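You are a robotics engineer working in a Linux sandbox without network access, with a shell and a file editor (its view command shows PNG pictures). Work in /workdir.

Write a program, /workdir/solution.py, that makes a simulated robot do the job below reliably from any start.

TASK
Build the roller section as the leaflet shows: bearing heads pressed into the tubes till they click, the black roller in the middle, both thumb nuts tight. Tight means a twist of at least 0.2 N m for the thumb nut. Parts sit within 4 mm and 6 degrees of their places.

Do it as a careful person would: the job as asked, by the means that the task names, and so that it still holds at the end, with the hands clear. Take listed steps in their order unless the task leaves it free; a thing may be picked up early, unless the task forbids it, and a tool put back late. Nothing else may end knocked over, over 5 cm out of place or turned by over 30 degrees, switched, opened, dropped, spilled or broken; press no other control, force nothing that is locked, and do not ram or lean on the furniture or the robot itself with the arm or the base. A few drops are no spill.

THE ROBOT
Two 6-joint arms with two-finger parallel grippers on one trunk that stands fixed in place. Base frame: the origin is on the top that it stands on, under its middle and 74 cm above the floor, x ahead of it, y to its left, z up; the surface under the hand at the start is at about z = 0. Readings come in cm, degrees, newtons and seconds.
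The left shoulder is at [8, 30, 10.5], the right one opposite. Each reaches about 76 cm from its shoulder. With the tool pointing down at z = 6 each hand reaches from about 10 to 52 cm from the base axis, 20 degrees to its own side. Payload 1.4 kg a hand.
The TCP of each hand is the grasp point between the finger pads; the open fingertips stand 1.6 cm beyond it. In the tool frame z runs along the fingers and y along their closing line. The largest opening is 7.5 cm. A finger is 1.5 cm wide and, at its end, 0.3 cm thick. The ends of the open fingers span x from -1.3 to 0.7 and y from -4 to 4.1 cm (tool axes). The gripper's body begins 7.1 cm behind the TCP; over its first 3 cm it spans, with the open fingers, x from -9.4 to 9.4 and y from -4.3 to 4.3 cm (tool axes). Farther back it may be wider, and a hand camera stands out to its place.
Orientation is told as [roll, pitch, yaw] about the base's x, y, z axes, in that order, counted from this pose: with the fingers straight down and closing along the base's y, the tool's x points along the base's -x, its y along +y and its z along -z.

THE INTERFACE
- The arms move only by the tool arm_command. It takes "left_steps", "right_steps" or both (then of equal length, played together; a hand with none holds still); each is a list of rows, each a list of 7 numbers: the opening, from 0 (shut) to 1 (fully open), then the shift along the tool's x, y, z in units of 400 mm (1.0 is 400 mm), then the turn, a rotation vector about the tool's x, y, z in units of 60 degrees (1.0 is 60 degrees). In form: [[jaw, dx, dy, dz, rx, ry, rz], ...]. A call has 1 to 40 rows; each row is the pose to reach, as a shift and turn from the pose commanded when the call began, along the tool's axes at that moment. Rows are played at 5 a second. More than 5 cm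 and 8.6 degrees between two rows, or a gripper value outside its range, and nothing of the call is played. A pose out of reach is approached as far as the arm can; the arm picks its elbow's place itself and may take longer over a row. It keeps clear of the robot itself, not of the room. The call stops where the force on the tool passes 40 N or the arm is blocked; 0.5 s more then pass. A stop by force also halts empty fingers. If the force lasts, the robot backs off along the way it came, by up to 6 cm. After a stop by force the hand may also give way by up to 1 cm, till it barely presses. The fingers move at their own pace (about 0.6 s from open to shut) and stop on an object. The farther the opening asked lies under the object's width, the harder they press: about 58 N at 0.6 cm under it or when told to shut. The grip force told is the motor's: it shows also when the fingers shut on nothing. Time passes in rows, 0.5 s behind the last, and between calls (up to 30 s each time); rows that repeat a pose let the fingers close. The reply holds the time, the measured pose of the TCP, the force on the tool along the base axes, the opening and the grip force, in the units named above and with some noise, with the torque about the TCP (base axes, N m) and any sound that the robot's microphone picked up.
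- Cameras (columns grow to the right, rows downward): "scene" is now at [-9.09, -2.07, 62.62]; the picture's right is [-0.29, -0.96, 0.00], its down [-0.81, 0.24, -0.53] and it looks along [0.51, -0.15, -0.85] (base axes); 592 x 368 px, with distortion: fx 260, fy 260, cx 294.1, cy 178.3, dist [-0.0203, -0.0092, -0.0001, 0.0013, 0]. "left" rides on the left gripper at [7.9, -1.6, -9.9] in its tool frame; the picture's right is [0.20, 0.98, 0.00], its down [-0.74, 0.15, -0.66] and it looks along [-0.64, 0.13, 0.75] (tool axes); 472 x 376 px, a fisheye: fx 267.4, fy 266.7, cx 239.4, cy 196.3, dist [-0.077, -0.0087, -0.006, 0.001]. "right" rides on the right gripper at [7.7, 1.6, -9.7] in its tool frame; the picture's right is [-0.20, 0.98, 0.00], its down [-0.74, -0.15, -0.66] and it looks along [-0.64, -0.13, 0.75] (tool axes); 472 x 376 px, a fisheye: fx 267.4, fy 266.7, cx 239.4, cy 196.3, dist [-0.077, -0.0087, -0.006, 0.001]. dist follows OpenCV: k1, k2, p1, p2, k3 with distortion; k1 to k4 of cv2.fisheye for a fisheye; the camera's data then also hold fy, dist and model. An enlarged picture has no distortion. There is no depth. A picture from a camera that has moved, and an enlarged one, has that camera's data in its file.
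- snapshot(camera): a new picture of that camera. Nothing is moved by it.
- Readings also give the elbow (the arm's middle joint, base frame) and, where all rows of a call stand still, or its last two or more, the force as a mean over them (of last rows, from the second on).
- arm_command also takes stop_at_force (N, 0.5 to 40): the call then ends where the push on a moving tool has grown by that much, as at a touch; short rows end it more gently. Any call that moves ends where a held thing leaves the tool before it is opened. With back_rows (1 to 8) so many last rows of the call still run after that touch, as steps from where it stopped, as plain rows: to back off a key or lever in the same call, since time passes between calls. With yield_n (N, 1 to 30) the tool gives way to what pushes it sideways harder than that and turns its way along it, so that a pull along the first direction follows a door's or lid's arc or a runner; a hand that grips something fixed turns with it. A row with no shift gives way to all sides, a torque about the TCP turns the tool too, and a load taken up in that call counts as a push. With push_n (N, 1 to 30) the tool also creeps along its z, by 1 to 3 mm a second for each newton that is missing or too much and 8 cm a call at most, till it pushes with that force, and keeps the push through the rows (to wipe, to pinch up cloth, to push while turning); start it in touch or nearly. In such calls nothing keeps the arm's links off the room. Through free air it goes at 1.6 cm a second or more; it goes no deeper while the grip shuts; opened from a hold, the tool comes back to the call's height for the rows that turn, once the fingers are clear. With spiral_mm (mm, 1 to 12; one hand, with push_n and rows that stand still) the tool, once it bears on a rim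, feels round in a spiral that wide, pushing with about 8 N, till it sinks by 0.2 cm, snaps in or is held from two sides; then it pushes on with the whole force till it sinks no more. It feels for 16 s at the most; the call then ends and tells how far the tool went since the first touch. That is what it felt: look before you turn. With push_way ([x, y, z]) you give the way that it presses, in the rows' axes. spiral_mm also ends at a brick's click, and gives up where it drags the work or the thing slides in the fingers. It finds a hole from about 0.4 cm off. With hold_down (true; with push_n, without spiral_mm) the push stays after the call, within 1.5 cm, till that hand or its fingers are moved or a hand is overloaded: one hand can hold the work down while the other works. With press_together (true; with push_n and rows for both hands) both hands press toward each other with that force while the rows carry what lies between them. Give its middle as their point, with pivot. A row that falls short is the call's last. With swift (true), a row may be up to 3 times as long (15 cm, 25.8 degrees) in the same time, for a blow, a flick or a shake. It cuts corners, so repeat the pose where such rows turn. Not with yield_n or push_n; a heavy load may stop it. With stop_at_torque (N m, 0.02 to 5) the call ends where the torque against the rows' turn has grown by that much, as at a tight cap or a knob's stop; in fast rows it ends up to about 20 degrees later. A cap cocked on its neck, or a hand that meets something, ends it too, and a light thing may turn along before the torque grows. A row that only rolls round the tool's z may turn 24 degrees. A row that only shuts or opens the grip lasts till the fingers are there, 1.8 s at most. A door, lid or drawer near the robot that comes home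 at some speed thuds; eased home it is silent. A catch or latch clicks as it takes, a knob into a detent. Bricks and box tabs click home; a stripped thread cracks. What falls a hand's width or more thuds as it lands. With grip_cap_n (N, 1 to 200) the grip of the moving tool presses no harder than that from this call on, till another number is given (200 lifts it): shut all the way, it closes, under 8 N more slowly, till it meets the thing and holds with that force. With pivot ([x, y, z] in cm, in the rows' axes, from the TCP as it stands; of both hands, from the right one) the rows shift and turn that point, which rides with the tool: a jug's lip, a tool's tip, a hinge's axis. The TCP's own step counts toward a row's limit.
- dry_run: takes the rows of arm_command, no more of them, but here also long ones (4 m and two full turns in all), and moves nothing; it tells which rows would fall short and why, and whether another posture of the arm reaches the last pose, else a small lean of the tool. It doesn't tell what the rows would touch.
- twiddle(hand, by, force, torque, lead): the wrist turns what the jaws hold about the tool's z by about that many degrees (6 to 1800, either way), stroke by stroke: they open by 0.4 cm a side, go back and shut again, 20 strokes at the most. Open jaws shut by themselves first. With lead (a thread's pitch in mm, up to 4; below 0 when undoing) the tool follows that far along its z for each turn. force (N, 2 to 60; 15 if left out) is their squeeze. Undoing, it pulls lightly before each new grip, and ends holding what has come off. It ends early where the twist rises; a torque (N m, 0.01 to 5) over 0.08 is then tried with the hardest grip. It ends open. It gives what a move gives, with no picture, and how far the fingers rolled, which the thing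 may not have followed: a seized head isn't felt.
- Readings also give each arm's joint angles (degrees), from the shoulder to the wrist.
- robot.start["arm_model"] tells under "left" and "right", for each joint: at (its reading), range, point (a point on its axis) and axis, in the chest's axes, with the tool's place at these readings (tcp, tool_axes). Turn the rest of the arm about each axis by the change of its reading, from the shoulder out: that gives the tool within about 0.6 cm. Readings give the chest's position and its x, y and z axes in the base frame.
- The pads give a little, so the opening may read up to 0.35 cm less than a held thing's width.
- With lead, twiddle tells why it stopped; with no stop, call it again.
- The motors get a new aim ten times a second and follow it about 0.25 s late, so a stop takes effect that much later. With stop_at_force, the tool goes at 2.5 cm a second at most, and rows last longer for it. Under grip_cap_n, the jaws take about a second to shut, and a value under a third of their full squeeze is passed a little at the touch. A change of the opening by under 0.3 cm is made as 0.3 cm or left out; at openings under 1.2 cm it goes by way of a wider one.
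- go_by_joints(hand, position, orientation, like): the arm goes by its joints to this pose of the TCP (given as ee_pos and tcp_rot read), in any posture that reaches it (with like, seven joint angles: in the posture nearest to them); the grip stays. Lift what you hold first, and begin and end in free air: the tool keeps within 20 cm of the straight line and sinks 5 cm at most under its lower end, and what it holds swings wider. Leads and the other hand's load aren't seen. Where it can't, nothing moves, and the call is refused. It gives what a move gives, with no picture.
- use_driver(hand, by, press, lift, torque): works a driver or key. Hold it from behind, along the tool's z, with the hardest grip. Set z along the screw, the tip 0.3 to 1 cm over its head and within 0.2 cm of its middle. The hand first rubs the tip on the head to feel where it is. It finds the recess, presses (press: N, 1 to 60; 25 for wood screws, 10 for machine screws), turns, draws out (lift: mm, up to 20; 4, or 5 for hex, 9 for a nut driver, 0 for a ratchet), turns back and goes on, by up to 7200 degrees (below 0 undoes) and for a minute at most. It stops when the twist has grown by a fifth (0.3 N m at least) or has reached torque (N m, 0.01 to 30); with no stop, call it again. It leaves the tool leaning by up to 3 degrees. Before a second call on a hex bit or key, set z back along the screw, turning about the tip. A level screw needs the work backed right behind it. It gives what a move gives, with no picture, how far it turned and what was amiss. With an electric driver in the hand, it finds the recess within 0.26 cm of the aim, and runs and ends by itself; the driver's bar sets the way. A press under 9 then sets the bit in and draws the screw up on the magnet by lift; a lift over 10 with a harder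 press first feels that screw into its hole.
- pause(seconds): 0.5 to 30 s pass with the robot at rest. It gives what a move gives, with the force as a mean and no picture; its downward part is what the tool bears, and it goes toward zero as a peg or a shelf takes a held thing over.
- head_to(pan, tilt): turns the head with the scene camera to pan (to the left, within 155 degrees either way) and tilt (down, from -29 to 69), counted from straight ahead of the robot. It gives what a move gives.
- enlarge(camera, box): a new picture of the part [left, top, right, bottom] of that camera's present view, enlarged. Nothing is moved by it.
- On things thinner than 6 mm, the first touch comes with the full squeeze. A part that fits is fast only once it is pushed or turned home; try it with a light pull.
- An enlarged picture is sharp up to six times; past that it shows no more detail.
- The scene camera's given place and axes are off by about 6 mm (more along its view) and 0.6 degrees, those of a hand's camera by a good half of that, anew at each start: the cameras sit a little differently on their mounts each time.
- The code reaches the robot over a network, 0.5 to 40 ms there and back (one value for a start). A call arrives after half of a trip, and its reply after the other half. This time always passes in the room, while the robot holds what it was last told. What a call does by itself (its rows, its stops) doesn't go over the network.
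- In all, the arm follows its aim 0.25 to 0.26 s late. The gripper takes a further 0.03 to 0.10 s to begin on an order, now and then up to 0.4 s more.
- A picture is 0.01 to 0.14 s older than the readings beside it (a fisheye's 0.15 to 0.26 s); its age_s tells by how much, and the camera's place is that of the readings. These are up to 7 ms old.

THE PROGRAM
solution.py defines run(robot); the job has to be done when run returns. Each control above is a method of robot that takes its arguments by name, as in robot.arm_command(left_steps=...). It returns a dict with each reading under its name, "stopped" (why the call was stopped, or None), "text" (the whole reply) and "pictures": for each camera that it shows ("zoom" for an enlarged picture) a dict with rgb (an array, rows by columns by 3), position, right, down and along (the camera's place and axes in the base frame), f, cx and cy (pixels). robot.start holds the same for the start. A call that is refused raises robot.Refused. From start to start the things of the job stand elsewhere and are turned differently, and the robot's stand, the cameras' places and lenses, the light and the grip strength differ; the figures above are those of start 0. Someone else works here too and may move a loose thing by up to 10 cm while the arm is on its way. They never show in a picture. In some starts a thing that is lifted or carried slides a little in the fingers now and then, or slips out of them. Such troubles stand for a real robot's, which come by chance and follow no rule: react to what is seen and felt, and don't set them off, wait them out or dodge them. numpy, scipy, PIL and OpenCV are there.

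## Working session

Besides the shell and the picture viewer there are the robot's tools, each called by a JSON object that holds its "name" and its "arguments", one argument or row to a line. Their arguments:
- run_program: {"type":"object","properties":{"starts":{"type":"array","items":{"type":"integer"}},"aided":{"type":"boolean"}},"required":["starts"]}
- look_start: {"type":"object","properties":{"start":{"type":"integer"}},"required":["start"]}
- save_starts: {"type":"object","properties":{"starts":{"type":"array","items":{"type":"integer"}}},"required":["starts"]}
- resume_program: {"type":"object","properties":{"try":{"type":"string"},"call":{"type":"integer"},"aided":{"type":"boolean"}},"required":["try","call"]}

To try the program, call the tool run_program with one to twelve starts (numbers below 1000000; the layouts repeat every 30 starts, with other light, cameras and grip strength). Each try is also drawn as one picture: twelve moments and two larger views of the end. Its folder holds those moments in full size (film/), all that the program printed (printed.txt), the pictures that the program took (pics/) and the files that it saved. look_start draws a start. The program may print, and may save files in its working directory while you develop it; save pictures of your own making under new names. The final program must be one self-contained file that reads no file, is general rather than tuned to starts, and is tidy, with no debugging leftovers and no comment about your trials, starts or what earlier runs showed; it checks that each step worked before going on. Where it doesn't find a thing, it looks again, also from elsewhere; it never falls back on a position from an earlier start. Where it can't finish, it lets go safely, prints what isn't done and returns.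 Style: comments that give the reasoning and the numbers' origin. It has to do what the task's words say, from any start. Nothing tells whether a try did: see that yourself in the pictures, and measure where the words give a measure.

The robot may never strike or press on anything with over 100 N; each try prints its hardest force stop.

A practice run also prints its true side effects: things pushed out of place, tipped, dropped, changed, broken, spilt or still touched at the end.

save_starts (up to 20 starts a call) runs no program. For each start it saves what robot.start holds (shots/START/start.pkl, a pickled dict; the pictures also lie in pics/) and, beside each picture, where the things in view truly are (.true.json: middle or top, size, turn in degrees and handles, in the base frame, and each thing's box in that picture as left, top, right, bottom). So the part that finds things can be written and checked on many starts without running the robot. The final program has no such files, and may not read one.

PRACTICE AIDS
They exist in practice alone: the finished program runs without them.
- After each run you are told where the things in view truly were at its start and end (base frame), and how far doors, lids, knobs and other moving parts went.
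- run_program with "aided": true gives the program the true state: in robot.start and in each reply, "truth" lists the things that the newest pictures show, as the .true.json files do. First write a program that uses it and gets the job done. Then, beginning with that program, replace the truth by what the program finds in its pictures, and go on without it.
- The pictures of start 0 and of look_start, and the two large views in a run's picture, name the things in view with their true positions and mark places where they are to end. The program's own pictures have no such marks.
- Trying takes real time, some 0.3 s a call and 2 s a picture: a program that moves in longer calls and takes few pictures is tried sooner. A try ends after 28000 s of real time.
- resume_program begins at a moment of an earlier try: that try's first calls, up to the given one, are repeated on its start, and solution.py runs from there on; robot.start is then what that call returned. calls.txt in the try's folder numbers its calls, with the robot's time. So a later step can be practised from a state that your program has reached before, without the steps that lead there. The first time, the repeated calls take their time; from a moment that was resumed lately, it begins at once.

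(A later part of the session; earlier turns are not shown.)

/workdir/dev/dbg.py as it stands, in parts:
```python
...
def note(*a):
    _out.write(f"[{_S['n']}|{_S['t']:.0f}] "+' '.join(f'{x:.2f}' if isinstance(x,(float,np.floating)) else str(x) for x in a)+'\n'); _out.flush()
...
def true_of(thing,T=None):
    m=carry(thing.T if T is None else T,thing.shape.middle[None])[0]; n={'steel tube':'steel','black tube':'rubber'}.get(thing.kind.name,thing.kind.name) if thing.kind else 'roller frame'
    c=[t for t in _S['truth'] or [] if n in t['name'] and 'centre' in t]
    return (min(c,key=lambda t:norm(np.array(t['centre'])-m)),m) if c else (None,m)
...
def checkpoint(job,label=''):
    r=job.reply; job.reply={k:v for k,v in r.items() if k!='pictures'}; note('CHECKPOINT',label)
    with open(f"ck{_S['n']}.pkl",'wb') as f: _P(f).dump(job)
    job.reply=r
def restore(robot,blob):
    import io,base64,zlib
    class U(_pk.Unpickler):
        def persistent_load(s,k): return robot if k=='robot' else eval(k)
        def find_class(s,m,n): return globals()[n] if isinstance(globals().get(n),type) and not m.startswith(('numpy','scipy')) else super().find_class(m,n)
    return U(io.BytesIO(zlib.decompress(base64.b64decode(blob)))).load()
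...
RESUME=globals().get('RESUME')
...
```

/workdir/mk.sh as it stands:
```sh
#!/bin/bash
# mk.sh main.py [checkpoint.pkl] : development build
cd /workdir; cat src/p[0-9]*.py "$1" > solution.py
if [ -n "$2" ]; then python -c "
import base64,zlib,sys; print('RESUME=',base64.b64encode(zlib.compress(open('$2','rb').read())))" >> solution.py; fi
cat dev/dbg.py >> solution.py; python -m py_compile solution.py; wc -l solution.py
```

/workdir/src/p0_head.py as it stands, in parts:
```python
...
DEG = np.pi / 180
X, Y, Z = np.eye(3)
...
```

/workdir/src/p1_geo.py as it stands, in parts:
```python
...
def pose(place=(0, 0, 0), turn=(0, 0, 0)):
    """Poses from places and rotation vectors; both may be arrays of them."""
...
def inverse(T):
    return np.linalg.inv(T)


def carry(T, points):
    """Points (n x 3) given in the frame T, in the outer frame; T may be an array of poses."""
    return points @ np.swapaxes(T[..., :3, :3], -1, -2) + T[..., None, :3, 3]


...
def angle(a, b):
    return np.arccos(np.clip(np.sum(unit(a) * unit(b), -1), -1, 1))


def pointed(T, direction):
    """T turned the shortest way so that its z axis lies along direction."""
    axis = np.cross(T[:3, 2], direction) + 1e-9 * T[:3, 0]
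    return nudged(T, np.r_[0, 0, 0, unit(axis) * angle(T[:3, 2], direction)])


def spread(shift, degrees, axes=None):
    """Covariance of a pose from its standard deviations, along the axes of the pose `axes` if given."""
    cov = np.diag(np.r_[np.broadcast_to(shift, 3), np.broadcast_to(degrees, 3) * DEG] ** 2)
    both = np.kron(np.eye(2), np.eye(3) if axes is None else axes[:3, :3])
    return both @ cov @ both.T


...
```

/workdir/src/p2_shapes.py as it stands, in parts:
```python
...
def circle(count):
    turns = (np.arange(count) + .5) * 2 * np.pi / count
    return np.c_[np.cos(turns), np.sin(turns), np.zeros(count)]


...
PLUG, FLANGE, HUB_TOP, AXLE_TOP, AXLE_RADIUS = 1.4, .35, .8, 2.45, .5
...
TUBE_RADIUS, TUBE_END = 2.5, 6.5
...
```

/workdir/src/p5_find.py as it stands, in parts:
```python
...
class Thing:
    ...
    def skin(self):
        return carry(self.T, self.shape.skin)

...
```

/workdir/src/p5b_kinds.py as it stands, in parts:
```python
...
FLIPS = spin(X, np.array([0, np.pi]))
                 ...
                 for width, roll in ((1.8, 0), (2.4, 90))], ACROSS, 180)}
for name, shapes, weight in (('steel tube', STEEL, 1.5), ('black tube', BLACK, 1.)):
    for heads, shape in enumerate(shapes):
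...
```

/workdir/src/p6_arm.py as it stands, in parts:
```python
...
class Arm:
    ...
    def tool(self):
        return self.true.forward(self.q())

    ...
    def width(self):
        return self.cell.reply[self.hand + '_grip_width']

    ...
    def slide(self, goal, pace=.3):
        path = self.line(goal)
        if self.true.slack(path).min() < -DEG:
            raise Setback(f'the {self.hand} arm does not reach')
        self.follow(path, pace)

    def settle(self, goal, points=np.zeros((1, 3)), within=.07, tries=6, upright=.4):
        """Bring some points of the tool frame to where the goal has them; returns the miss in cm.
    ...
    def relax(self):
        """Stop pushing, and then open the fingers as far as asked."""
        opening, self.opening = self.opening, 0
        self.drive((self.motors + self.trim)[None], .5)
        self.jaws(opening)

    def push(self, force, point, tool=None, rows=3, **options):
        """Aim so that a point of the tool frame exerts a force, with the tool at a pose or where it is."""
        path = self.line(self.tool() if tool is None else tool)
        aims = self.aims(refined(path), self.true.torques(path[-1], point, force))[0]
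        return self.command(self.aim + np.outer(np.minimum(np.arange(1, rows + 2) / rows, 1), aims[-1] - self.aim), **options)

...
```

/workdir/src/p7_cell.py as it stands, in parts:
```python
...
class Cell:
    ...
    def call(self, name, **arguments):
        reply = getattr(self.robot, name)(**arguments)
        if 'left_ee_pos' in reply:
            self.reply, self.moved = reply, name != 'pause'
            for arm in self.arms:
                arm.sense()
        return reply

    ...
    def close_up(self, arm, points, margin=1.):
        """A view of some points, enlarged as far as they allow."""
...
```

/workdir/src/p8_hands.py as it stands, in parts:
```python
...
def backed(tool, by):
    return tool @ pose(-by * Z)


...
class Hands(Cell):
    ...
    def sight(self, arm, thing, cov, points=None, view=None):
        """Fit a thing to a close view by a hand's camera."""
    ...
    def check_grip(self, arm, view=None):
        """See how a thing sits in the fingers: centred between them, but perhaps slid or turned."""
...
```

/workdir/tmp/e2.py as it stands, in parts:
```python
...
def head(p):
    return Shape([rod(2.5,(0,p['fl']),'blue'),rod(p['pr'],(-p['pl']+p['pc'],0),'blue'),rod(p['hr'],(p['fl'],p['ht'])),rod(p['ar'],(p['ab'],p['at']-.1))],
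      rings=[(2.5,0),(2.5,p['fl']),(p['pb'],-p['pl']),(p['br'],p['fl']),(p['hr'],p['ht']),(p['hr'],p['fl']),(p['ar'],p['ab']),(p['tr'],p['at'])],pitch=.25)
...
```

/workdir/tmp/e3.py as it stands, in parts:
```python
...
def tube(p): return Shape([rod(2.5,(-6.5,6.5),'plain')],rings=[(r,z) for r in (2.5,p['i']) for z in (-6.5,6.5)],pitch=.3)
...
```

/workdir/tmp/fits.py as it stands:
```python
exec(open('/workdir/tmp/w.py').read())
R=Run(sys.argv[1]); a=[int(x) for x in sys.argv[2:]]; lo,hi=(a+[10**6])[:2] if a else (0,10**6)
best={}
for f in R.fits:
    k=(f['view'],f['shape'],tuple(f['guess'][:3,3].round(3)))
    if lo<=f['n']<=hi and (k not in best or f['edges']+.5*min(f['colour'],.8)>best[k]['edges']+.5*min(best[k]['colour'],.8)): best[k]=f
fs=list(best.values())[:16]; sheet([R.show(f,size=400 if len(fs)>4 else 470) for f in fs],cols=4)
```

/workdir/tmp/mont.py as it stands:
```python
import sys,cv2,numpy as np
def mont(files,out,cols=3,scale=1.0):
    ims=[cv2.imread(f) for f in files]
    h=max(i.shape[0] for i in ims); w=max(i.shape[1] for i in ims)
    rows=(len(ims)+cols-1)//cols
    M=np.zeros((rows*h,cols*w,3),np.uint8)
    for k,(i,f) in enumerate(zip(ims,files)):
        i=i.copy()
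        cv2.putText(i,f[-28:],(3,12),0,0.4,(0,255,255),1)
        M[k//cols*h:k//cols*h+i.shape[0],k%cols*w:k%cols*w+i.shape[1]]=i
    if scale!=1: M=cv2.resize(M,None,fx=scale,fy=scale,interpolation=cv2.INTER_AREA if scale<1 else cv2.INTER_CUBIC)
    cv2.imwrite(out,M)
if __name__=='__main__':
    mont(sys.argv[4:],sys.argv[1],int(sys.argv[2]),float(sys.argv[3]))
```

{"name": "resume_program", "arguments": {
  "try": "015_start0",
  "call": 64,
  "aided": true
}}

```text
start 0: the program ran to its end; ended at 201 s after 39 calls; force stops 0; side effects: bed tube2 is still touched; bed head21 is still touched; picture: runs/017_start0/film.png
truly, at the start (base frame, cm): roller frame middle [39.2, -6.9, 4.4], turned -92.0 degrees; steel roller tube middle [45.9, 14.6, 3.7], turned 2.0 degrees; rubber roller tube middle [29.9, 14.0, 3.7], turned 2.0 degrees; steel roller tube middle [37.9, 14.3, 3.7], turned 2.0 degrees; side guide middle [29.4, -40.9, 2.4], turned 98.0 degrees; side guide middle [37.9, -50.7, 2.1], turned 113.0 degrees; bearing head middle [48.0, -22.8, 3.1], turned -136.0 degrees; bearing head middle [48.1, -34.1, 3.1], turned -168.0 degrees; bearing head middle [39.2, -24.6, 3.1], turned -107.0 degrees; bearing head middle [38.0, -33.5, 3.1], turned 90.0 degrees; bearing head middle [30.0, -25.7, 3.1], turned 90.0 degrees; bearing head middle [30.0, -33.5, 3.1], turned 90.0 degrees; thumb nut middle [28.9, 34.0, 1.2], turned -170.0 degrees; thumb nut middle [30.1, 24.5, 2.1], turned 92.0 degrees; bearing board middle [37.5, -35.5, 0.6], turned -90.0 degrees; tube board middle [37.3, 19.8, 1.8], turned -88.0 degrees
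truly, at the end (base frame, cm): roller frame middle [39.2, -6.9, 4.4], turned -92.0 degrees; steel roller tube middle [45.9, 14.6, 3.7], turned 2.0 degrees; rubber roller tube middle [29.9, 14.0, 3.7], turned 2.0 degrees; steel roller tube middle [23.8, -6.9, 6.6], turned -79.0 degrees; side guide middle [29.4, -40.9, 2.4], turned 98.0 degrees; side guide middle [37.9, -50.7, 2.1], turned 113.0 degrees; bearing head middle [48.0, -22.8, 3.1], turned -136.0 degrees; bearing head middle [48.1, -34.1, 3.1], turned -168.0 degrees; bearing head middle [39.2, -24.6, 3.1], turned -107.0 degrees; bearing head middle [38.0, -33.5, 3.1], turned 90.0 degrees; bearing head middle [30.0, -25.7, 3.1], turned 90.0 degrees; bearing head middle [23.6, -6.6, 15.3], turned 135.0 degrees; tube board middle [37.3, 19.8, 1.8], turned -88.0 degrees; bearing board middle [37.5, -35.5, 0.6], turned -90.0 degrees; leaflet middle [63.5, -8.0, 13.3], turned -90.0 degrees
```

```bash
cd /workdir && grep -v "plan " runs/017_start0/out.txt | cut -c1-220; OMP_NUM_THREADS=1 python tmp/fits.py 017_start0; ls runs/017_start0/pics
```

```text
[2|144] pick right bearing head [ 30.06 -33.6    3.14] 0.75 [-0.34  0.    2.69] [ 0.34  0.   -0.94]
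[5|148]   sight right bearing head 0.96 0.76 145 [ 0.23 -0.07  0.02] 0.77 err[ 0.3  -0.18  0.06] t0
[7|152]    settle 0.09 [ 0.06 -0.05  0.05]
[8|153]   took bearing head 0.86 1.00 [-0.03  0.03 -0.11]
[11|157]   sight right bearing head 0.96 0.86 123 [ 0.04  0.02 -0.03] 0.03 err[ 0.36 -0.19  0.07] t1
[12|159] [-0.4, 0.2, -1.0] [-0.01, -0.03, -0.02] [-0.3  -0.87 -1.02  0.42  0.43 -0.49]
[12|159] pick left steel tube [38.2  14.24  3.72] 1.79 [0. 0. 3.] [ 0.98  0.   -0.17]
[15|165]   sight left steel tube 0.93 0.91 84 [ 0.06  0.08 -0.08] 0.50 err[ 0.36  0.03 -0.06] t90
[17|169]    settle 0.13 [0.05 0.01 0.11]
[18|170]   took steel tube 4.91 5.00 [ 0.02 -0.04 -0.17]
[21|174]   sight left steel tube 0.92 0.71 63 [-0.02 -0.18  0.08] 0.36 err[ 0.46 -0.11  0.03] t90
[22|175] [0.2, 0.3, -3.9] [0.1, 0.03, -0.02] [-0.17 -2.07 -1.68  0.27 -1.41 -0.36] [ 0.   -0.23 -0.18 -0.06 -0.41  0.01]
[22|175] hover left steel tube 0.61 [24.  -7.   6.5]
[25|186]   sight left steel tube 0.74 0.59 64 [ 0.02 -0.05  0.09] 0.21 err[ 0.32 -0.12 -0.01] t3
[25|186]    settle 0.88 [ 0.18 -0.51  0.23]
[26|187]    settle 0.60 [ 0.16 -0.31  0.64]
[27|188]    settle 0.39 [ 0.04 -0.12  0.63]
[28|189]    settle 0.35 [ 0.05 -0.14  0.5 ]
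[29|190]    settle 0.35 [ 0.06 -0.14  0.49]
[30|191]    settle 0.29 [ 0.03 -0.12  0.4 ]
[31|192]    settle 0.28 [ 0.1  -0.08  0.36]
[31|192] 0.28
[31|192] [ 0.   -0.36 -0.05 -1.78  0.1   0.03] [ 0.   -0.28 -0.28 -1.25 -0.05 -0.  ]
[32|194] [24.05 -7.04  6.45] err[ 0.25 -0.14 -0.05] t1
[33|195] [24.04 -6.97  6.31] err[ 0.24 -0.07 -0.29] t1
[33|195] hover right bearing head 1.51 [23.93 -6.91 12.81]
[34|199] CHECKPOINT hover
[36|200]   sight right bearing head 0.96 0.91 123 [-0.01 -0.    0.  ] 0.02 err[ 0.28 -0.01 -0.1 ] t1
[36|200]   sight right steel tube 0.75 0.63 63 [0.04 0.09 0.14] 0.52 err[ 0.29  0.01 -0.17] t1
[39|200] real 82.41 cpu 9.32
087_zoom.json
087_zoom.png
094_zoom.json
094_zoom.png
098_zoom.json
098_zoom.png
105_left.json
105_left.png
110_left.json
110_left.png
122_zoom.json
122_zoom.png
123_right.json
123_right.png
124_left.json
124_left.png
125_scene.json
125_scene.png
```

View /workdir/tmp/m.png

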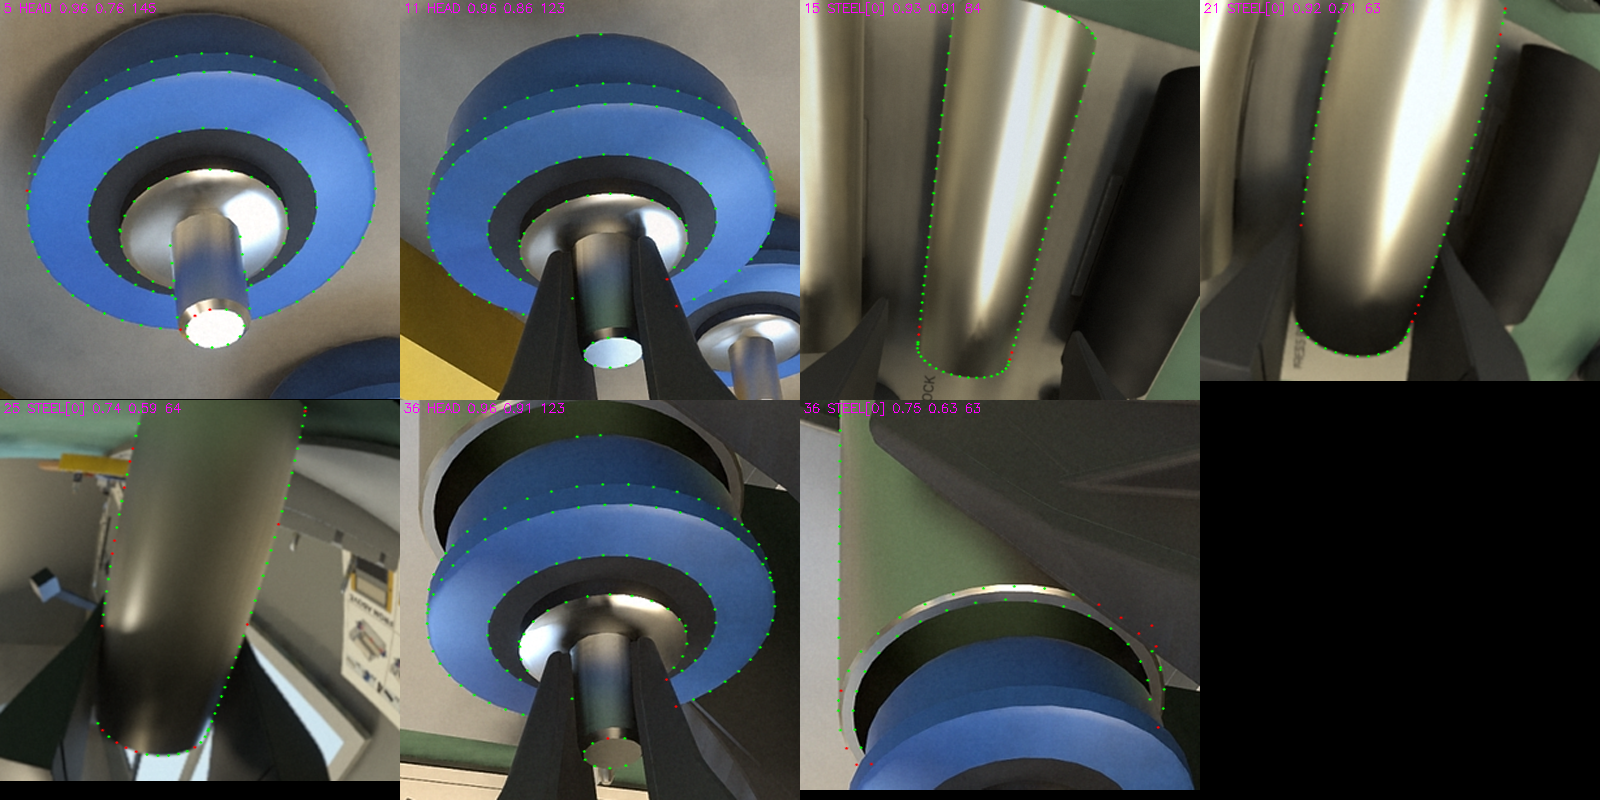

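```bash
cd /workdir && tail -7 runs/017_start0/calls.txt; sed -i "s/(('steel tube', STEEL, 1.5), ('black tube', BLACK, 1.))/(('steel tube', STEEL, 2.9), ('black tube', BLACK, 1.5))/" src/p5b_kinds.py; cat > dev/x5.py <<'E'
def run(robot):
    c=restore(robot,RESUME); c.__class__=Job; c.call('pause',seconds=.5); L,R=c.arms; tube,head=c.tube,c.head
    def state(label):
        r=c.reply; note(label,(inverse(mouth)@head.T)[:3,3],angle(mouth[:3,2],head.T[:3,2])/DEG,'F',r['right_contact_force'],r['right_moment'],'L',r['left_contact_force'],'true',true_of(head)[0]['centre'],true_of(head)[0]['tilt'],true_of(tube)[0]['centre'],true_of(tube)[0]['tilt'],R.width())
    for h in (.4,.3):
        mouth=tube.T@FLIPS[int(tube.T[2,2]<0)]@pose(TUBE_END*Z)
        v=c.close_up(R,np.vstack([head.skin(),carry(mouth,2.5*circle(12)-2*Z)]),.8); c.check_grip(R,v); s=c.sight(R,tube,spread(.4,2),view=v); tube.T=s.T; L.grip=inverse(L.tool())@s.T
        mouth=tube.T@FLIPS[int(tube.T[2,2]<0)]@pose(TUBE_END*Z); state('seen')
        H=pointed(head.T,mouth[:3,2]); H[:3,3]=mouth[:3,3]
        R.settle(H@pose((PLUG+h)*Z)@inverse(R.grip),carry(R.grip,-PLUG*Z[None]))
    checkpoint(c,'lined')
    R.slide(H@pose(.8*Z)@inverse(R.grip),.06); state('slid')
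    for f in (5,10,15,20,25,30):
        stop=R.push(-f*Z,R.grip[:3,3]); state(f'push {f} {stop}')
        if (inverse(mouth)@head.T)[2,3]<-.9: break
    c.close_up(R,head.skin(),1); c.close_up(None,np.vstack([head.skin(),tube.skin()]),3)
    R.held=None; R.opening=2.5; R.relax(); state('open'); R.slide(backed(R.tool(),4),.2); state('back'); c.close_up(R,head.skin(),1.5)
    checkpoint(c,'pressed')
E
./mk.sh dev/x5.py runs/017_start0/ck34.pkl
```

```text
97 195.3 s arm_command
98 199.1 s arm_command
99 200.1 s pause
100 200.1 s enlarge
101 201.2 s snapshot
102 201.3 s snapshot
103 201.4 s snapshot
1576 solution.py
```

{"name": "resume_program", "arguments": {
  "try": "017_start0",
  "call": 98,
  "aided": true
}}

```text
start 0: the program ran to its end; ended at 223 s after 20 calls; force stops 0; side effects: bed tube2 is still touched; picture: runs/018_start0/film.png
truly, at the start (base frame, cm): roller frame middle [39.2, -6.9, 4.4], turned -92.0 degrees; steel roller tube middle [45.9, 14.6, 3.7], turned 2.0 degrees; rubber roller tube middle [29.9, 14.0, 3.7], turned 2.0 degrees; steel roller tube middle [37.9, 14.3, 3.7], turned 2.0 degrees; side guide middle [29.4, -40.9, 2.4], turned 98.0 degrees; side guide middle [37.9, -50.7, 2.1], turned 113.0 degrees; bearing head middle [48.0, -22.8, 3.1], turned -136.0 degrees; bearing head middle [48.1, -34.1, 3.1], turned -168.0 degrees; bearing head middle [39.2, -24.6, 3.1], turned -107.0 degrees; bearing head middle [38.0, -33.5, 3.1], turned 90.0 degrees; bearing head middle [30.0, -25.7, 3.1], turned 90.0 degrees; bearing head middle [30.0, -33.5, 3.1], turned 90.0 degrees; thumb nut middle [28.9, 34.0, 1.2], turned -170.0 degrees; thumb nut middle [30.1, 24.5, 2.1], turned 92.0 degrees; bearing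 board middle [37.5, -35.5, 0.6], turned -90.0 degrees; tube board middle [37.3, 19.8, 1.8], turned -88.0 degrees
truly, at the end (base frame, cm): roller frame middle [39.2, -6.9, 4.4], turned -92.0 degrees; steel roller tube middle [45.9, 14.6, 3.7], turned 2.0 degrees; rubber roller tube middle [29.9, 14.0, 3.7], turned 2.0 degrees; steel roller tube middle [23.7, -7.0, 6.6], turned -80.0 degrees; side guide middle [29.4, -40.9, 2.4], turned 98.0 degrees; side guide middle [37.9, -50.7, 2.1], turned 113.0 degrees; bearing head middle [48.0, -22.8, 3.1], turned -136.0 degrees; bearing head middle [48.1, -34.1, 3.1], turned -168.0 degrees; bearing head middle [39.2, -24.6, 3.1], turned -107.0 degrees; bearing head middle [38.0, -33.5, 3.1], turned 90.0 degrees; bearing head middle [30.0, -25.7, 3.1], turned 90.0 degrees; bearing head middle [23.5, -6.9, 13.6], turned 134.0 degrees; tube board middle [37.3, 19.8, 1.8], turned -88.0 degrees; bearing board middle [37.5, -35.5, 0.6], turned -90.0 degrees; leaflet middle [63.5, -8.0, 13.3], turned -90.0 degrees
```

```bash
cd /workdir && grep -v "plan " runs/018_start0/out.txt | cut -c1-250; python tmp/mont.py tmp/m.png 4 .7 $(ls runs/018_start0/pics/*.png | tail -4)
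```

```text
[2|200]   sight right bearing head 0.96 0.91 123 [-0.01 -0.    0.  ] 0.03 err[ 0.28 -0.02 -0.1 ] t1
[2|200]   sight right steel tube 0.73 0.63 65 [0.2  0.08 0.14] 1.05 err[ 0.42  0.02 -0.24] t1
[2|200] seen [-0.13 -0.04  1.87] 0.87 F [0.4, -0.4, -0.1] [-0.01, 0.0, 0.01] L [0.1, 0.4, 3.3] true [23.6, -6.6, 15.3] 1 [23.8, -6.9, 6.6] 1 0.86
[2|200]    settle 0.17 [ 0.04 -0.1  -0.07]
[3|202]    settle 0.05 [-0.05 -0.01 -0.07]
[5|203]   sight right bearing head 0.94 0.91 123 [ 0.  0. -0.] 0.05 err[ 0.28 -0.02 -0.11] t1
[5|203]   sight right steel tube 0.69 0.72 64 [ 0.02 -0.04  0.1 ] 0.13 err[ 0.45  0.   -0.16] t1
[5|203] seen [-0.03  0.02  1.78] 0.54 F [0.7, 0.1, 0.4] [-0.02, 0.01, 0.02] L [0.3, 0.8, 2.8] true [23.7, -6.7, 15.3] 1 [23.8, -6.9, 6.6] 1 0.86
[5|203]    settle 0.06 [-0.04 -0.02 -0.09]
[5|203] CHECKPOINT lined
[6|207] slid [-0.05 -0.07  0.61] 0.40 F [1.1, 0.6, 0.3] [-0.04, 0.05, 0.06] L [0.4, 0.9, 2.5] true [23.6, -6.7, 14.1] 2 [23.8, -6.9, 6.6] 1 0.86
[7|208] push 5 None [-0.01 -0.17  0.22] 0.71 F [2.0, 0.9, 0.6] [0.01, 0.01, 0.05] L [0.0, -0.5, 3.1] true [23.6, -6.8, 13.8] 2 [23.7, -6.9, 6.6] 1 0.86
[8|210] push 10 None [-0.02 -0.27  0.08] 0.71 F [0.2, 0.2, 10.0] [-0.04, 0.1, 0.0] L [0.5, -0.1, 3.2] true [23.6, -6.8, 13.7] 2 [23.7, -6.9, 6.6] 1 0.86
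[9|211] push 15 None [-0.15 -0.39  0.  ] 0.57 F [0.9, 0.4, 14.3] [-0.06, 0.09, -0.02] L [0.3, -1.3, 3.3] true [23.6, -6.8, 13.7] 2 [23.7, -6.9, 6.6] 1 0.86
[10|212] push 20 None [-0.16 -0.53 -0.12] 0.78 F [2.2, -0.4, 18.3] [-0.11, 0.01, 0.04] L [0.3, -1.4, 2.2] true [23.6, -6.8, 13.6] 2 [23.7, -6.9, 6.6] 1 0.86
[11|214]   > arm_command heard: snap
[11|214] push 25 None [-0.06 -0.79 -0.48] 0.91 F [2.6, -0.9, 23.2] [-0.22, 0.25, 0.0] L [1.3, -2.0, 1.5] true [23.5, -6.9, 13.6] 2 [23.7, -6.9, 6.6] 2 0.86
[12|215] push 30 None [-0.09 -0.88 -0.73] 0.97 F [2.4, -1.1, 27.7] [-0.23, 0.14, 0.01] L [1.3, -2.4, 2.2] true [23.5, -6.9, 13.6] 2 [23.7, -7.0, 6.6] 1 0.86
[17|219] open [-0.09 -0.88 -0.73] 0.97 F [-0.1, -0.1, 1.5] [0.0, -0.03, 0.02] L [0.7, -0.3, 2.8] true [23.5, -6.9, 13.6] 1 [23.7, -7.0, 6.6] 1 2.46
[18|222] back [-0.09 -0.88 -0.73] 0.97 F [0.4, -0.3, -1.4] [0.01, -0.03, 0.02] L [1.3, -0.4, 2.4] true [23.5, -6.9, 13.6] 1 [23.7, -7.0, 6.6] 1 2.46
[20|222] CHECKPOINT pressed
[20|222] real 38.78 cpu 3.21
```

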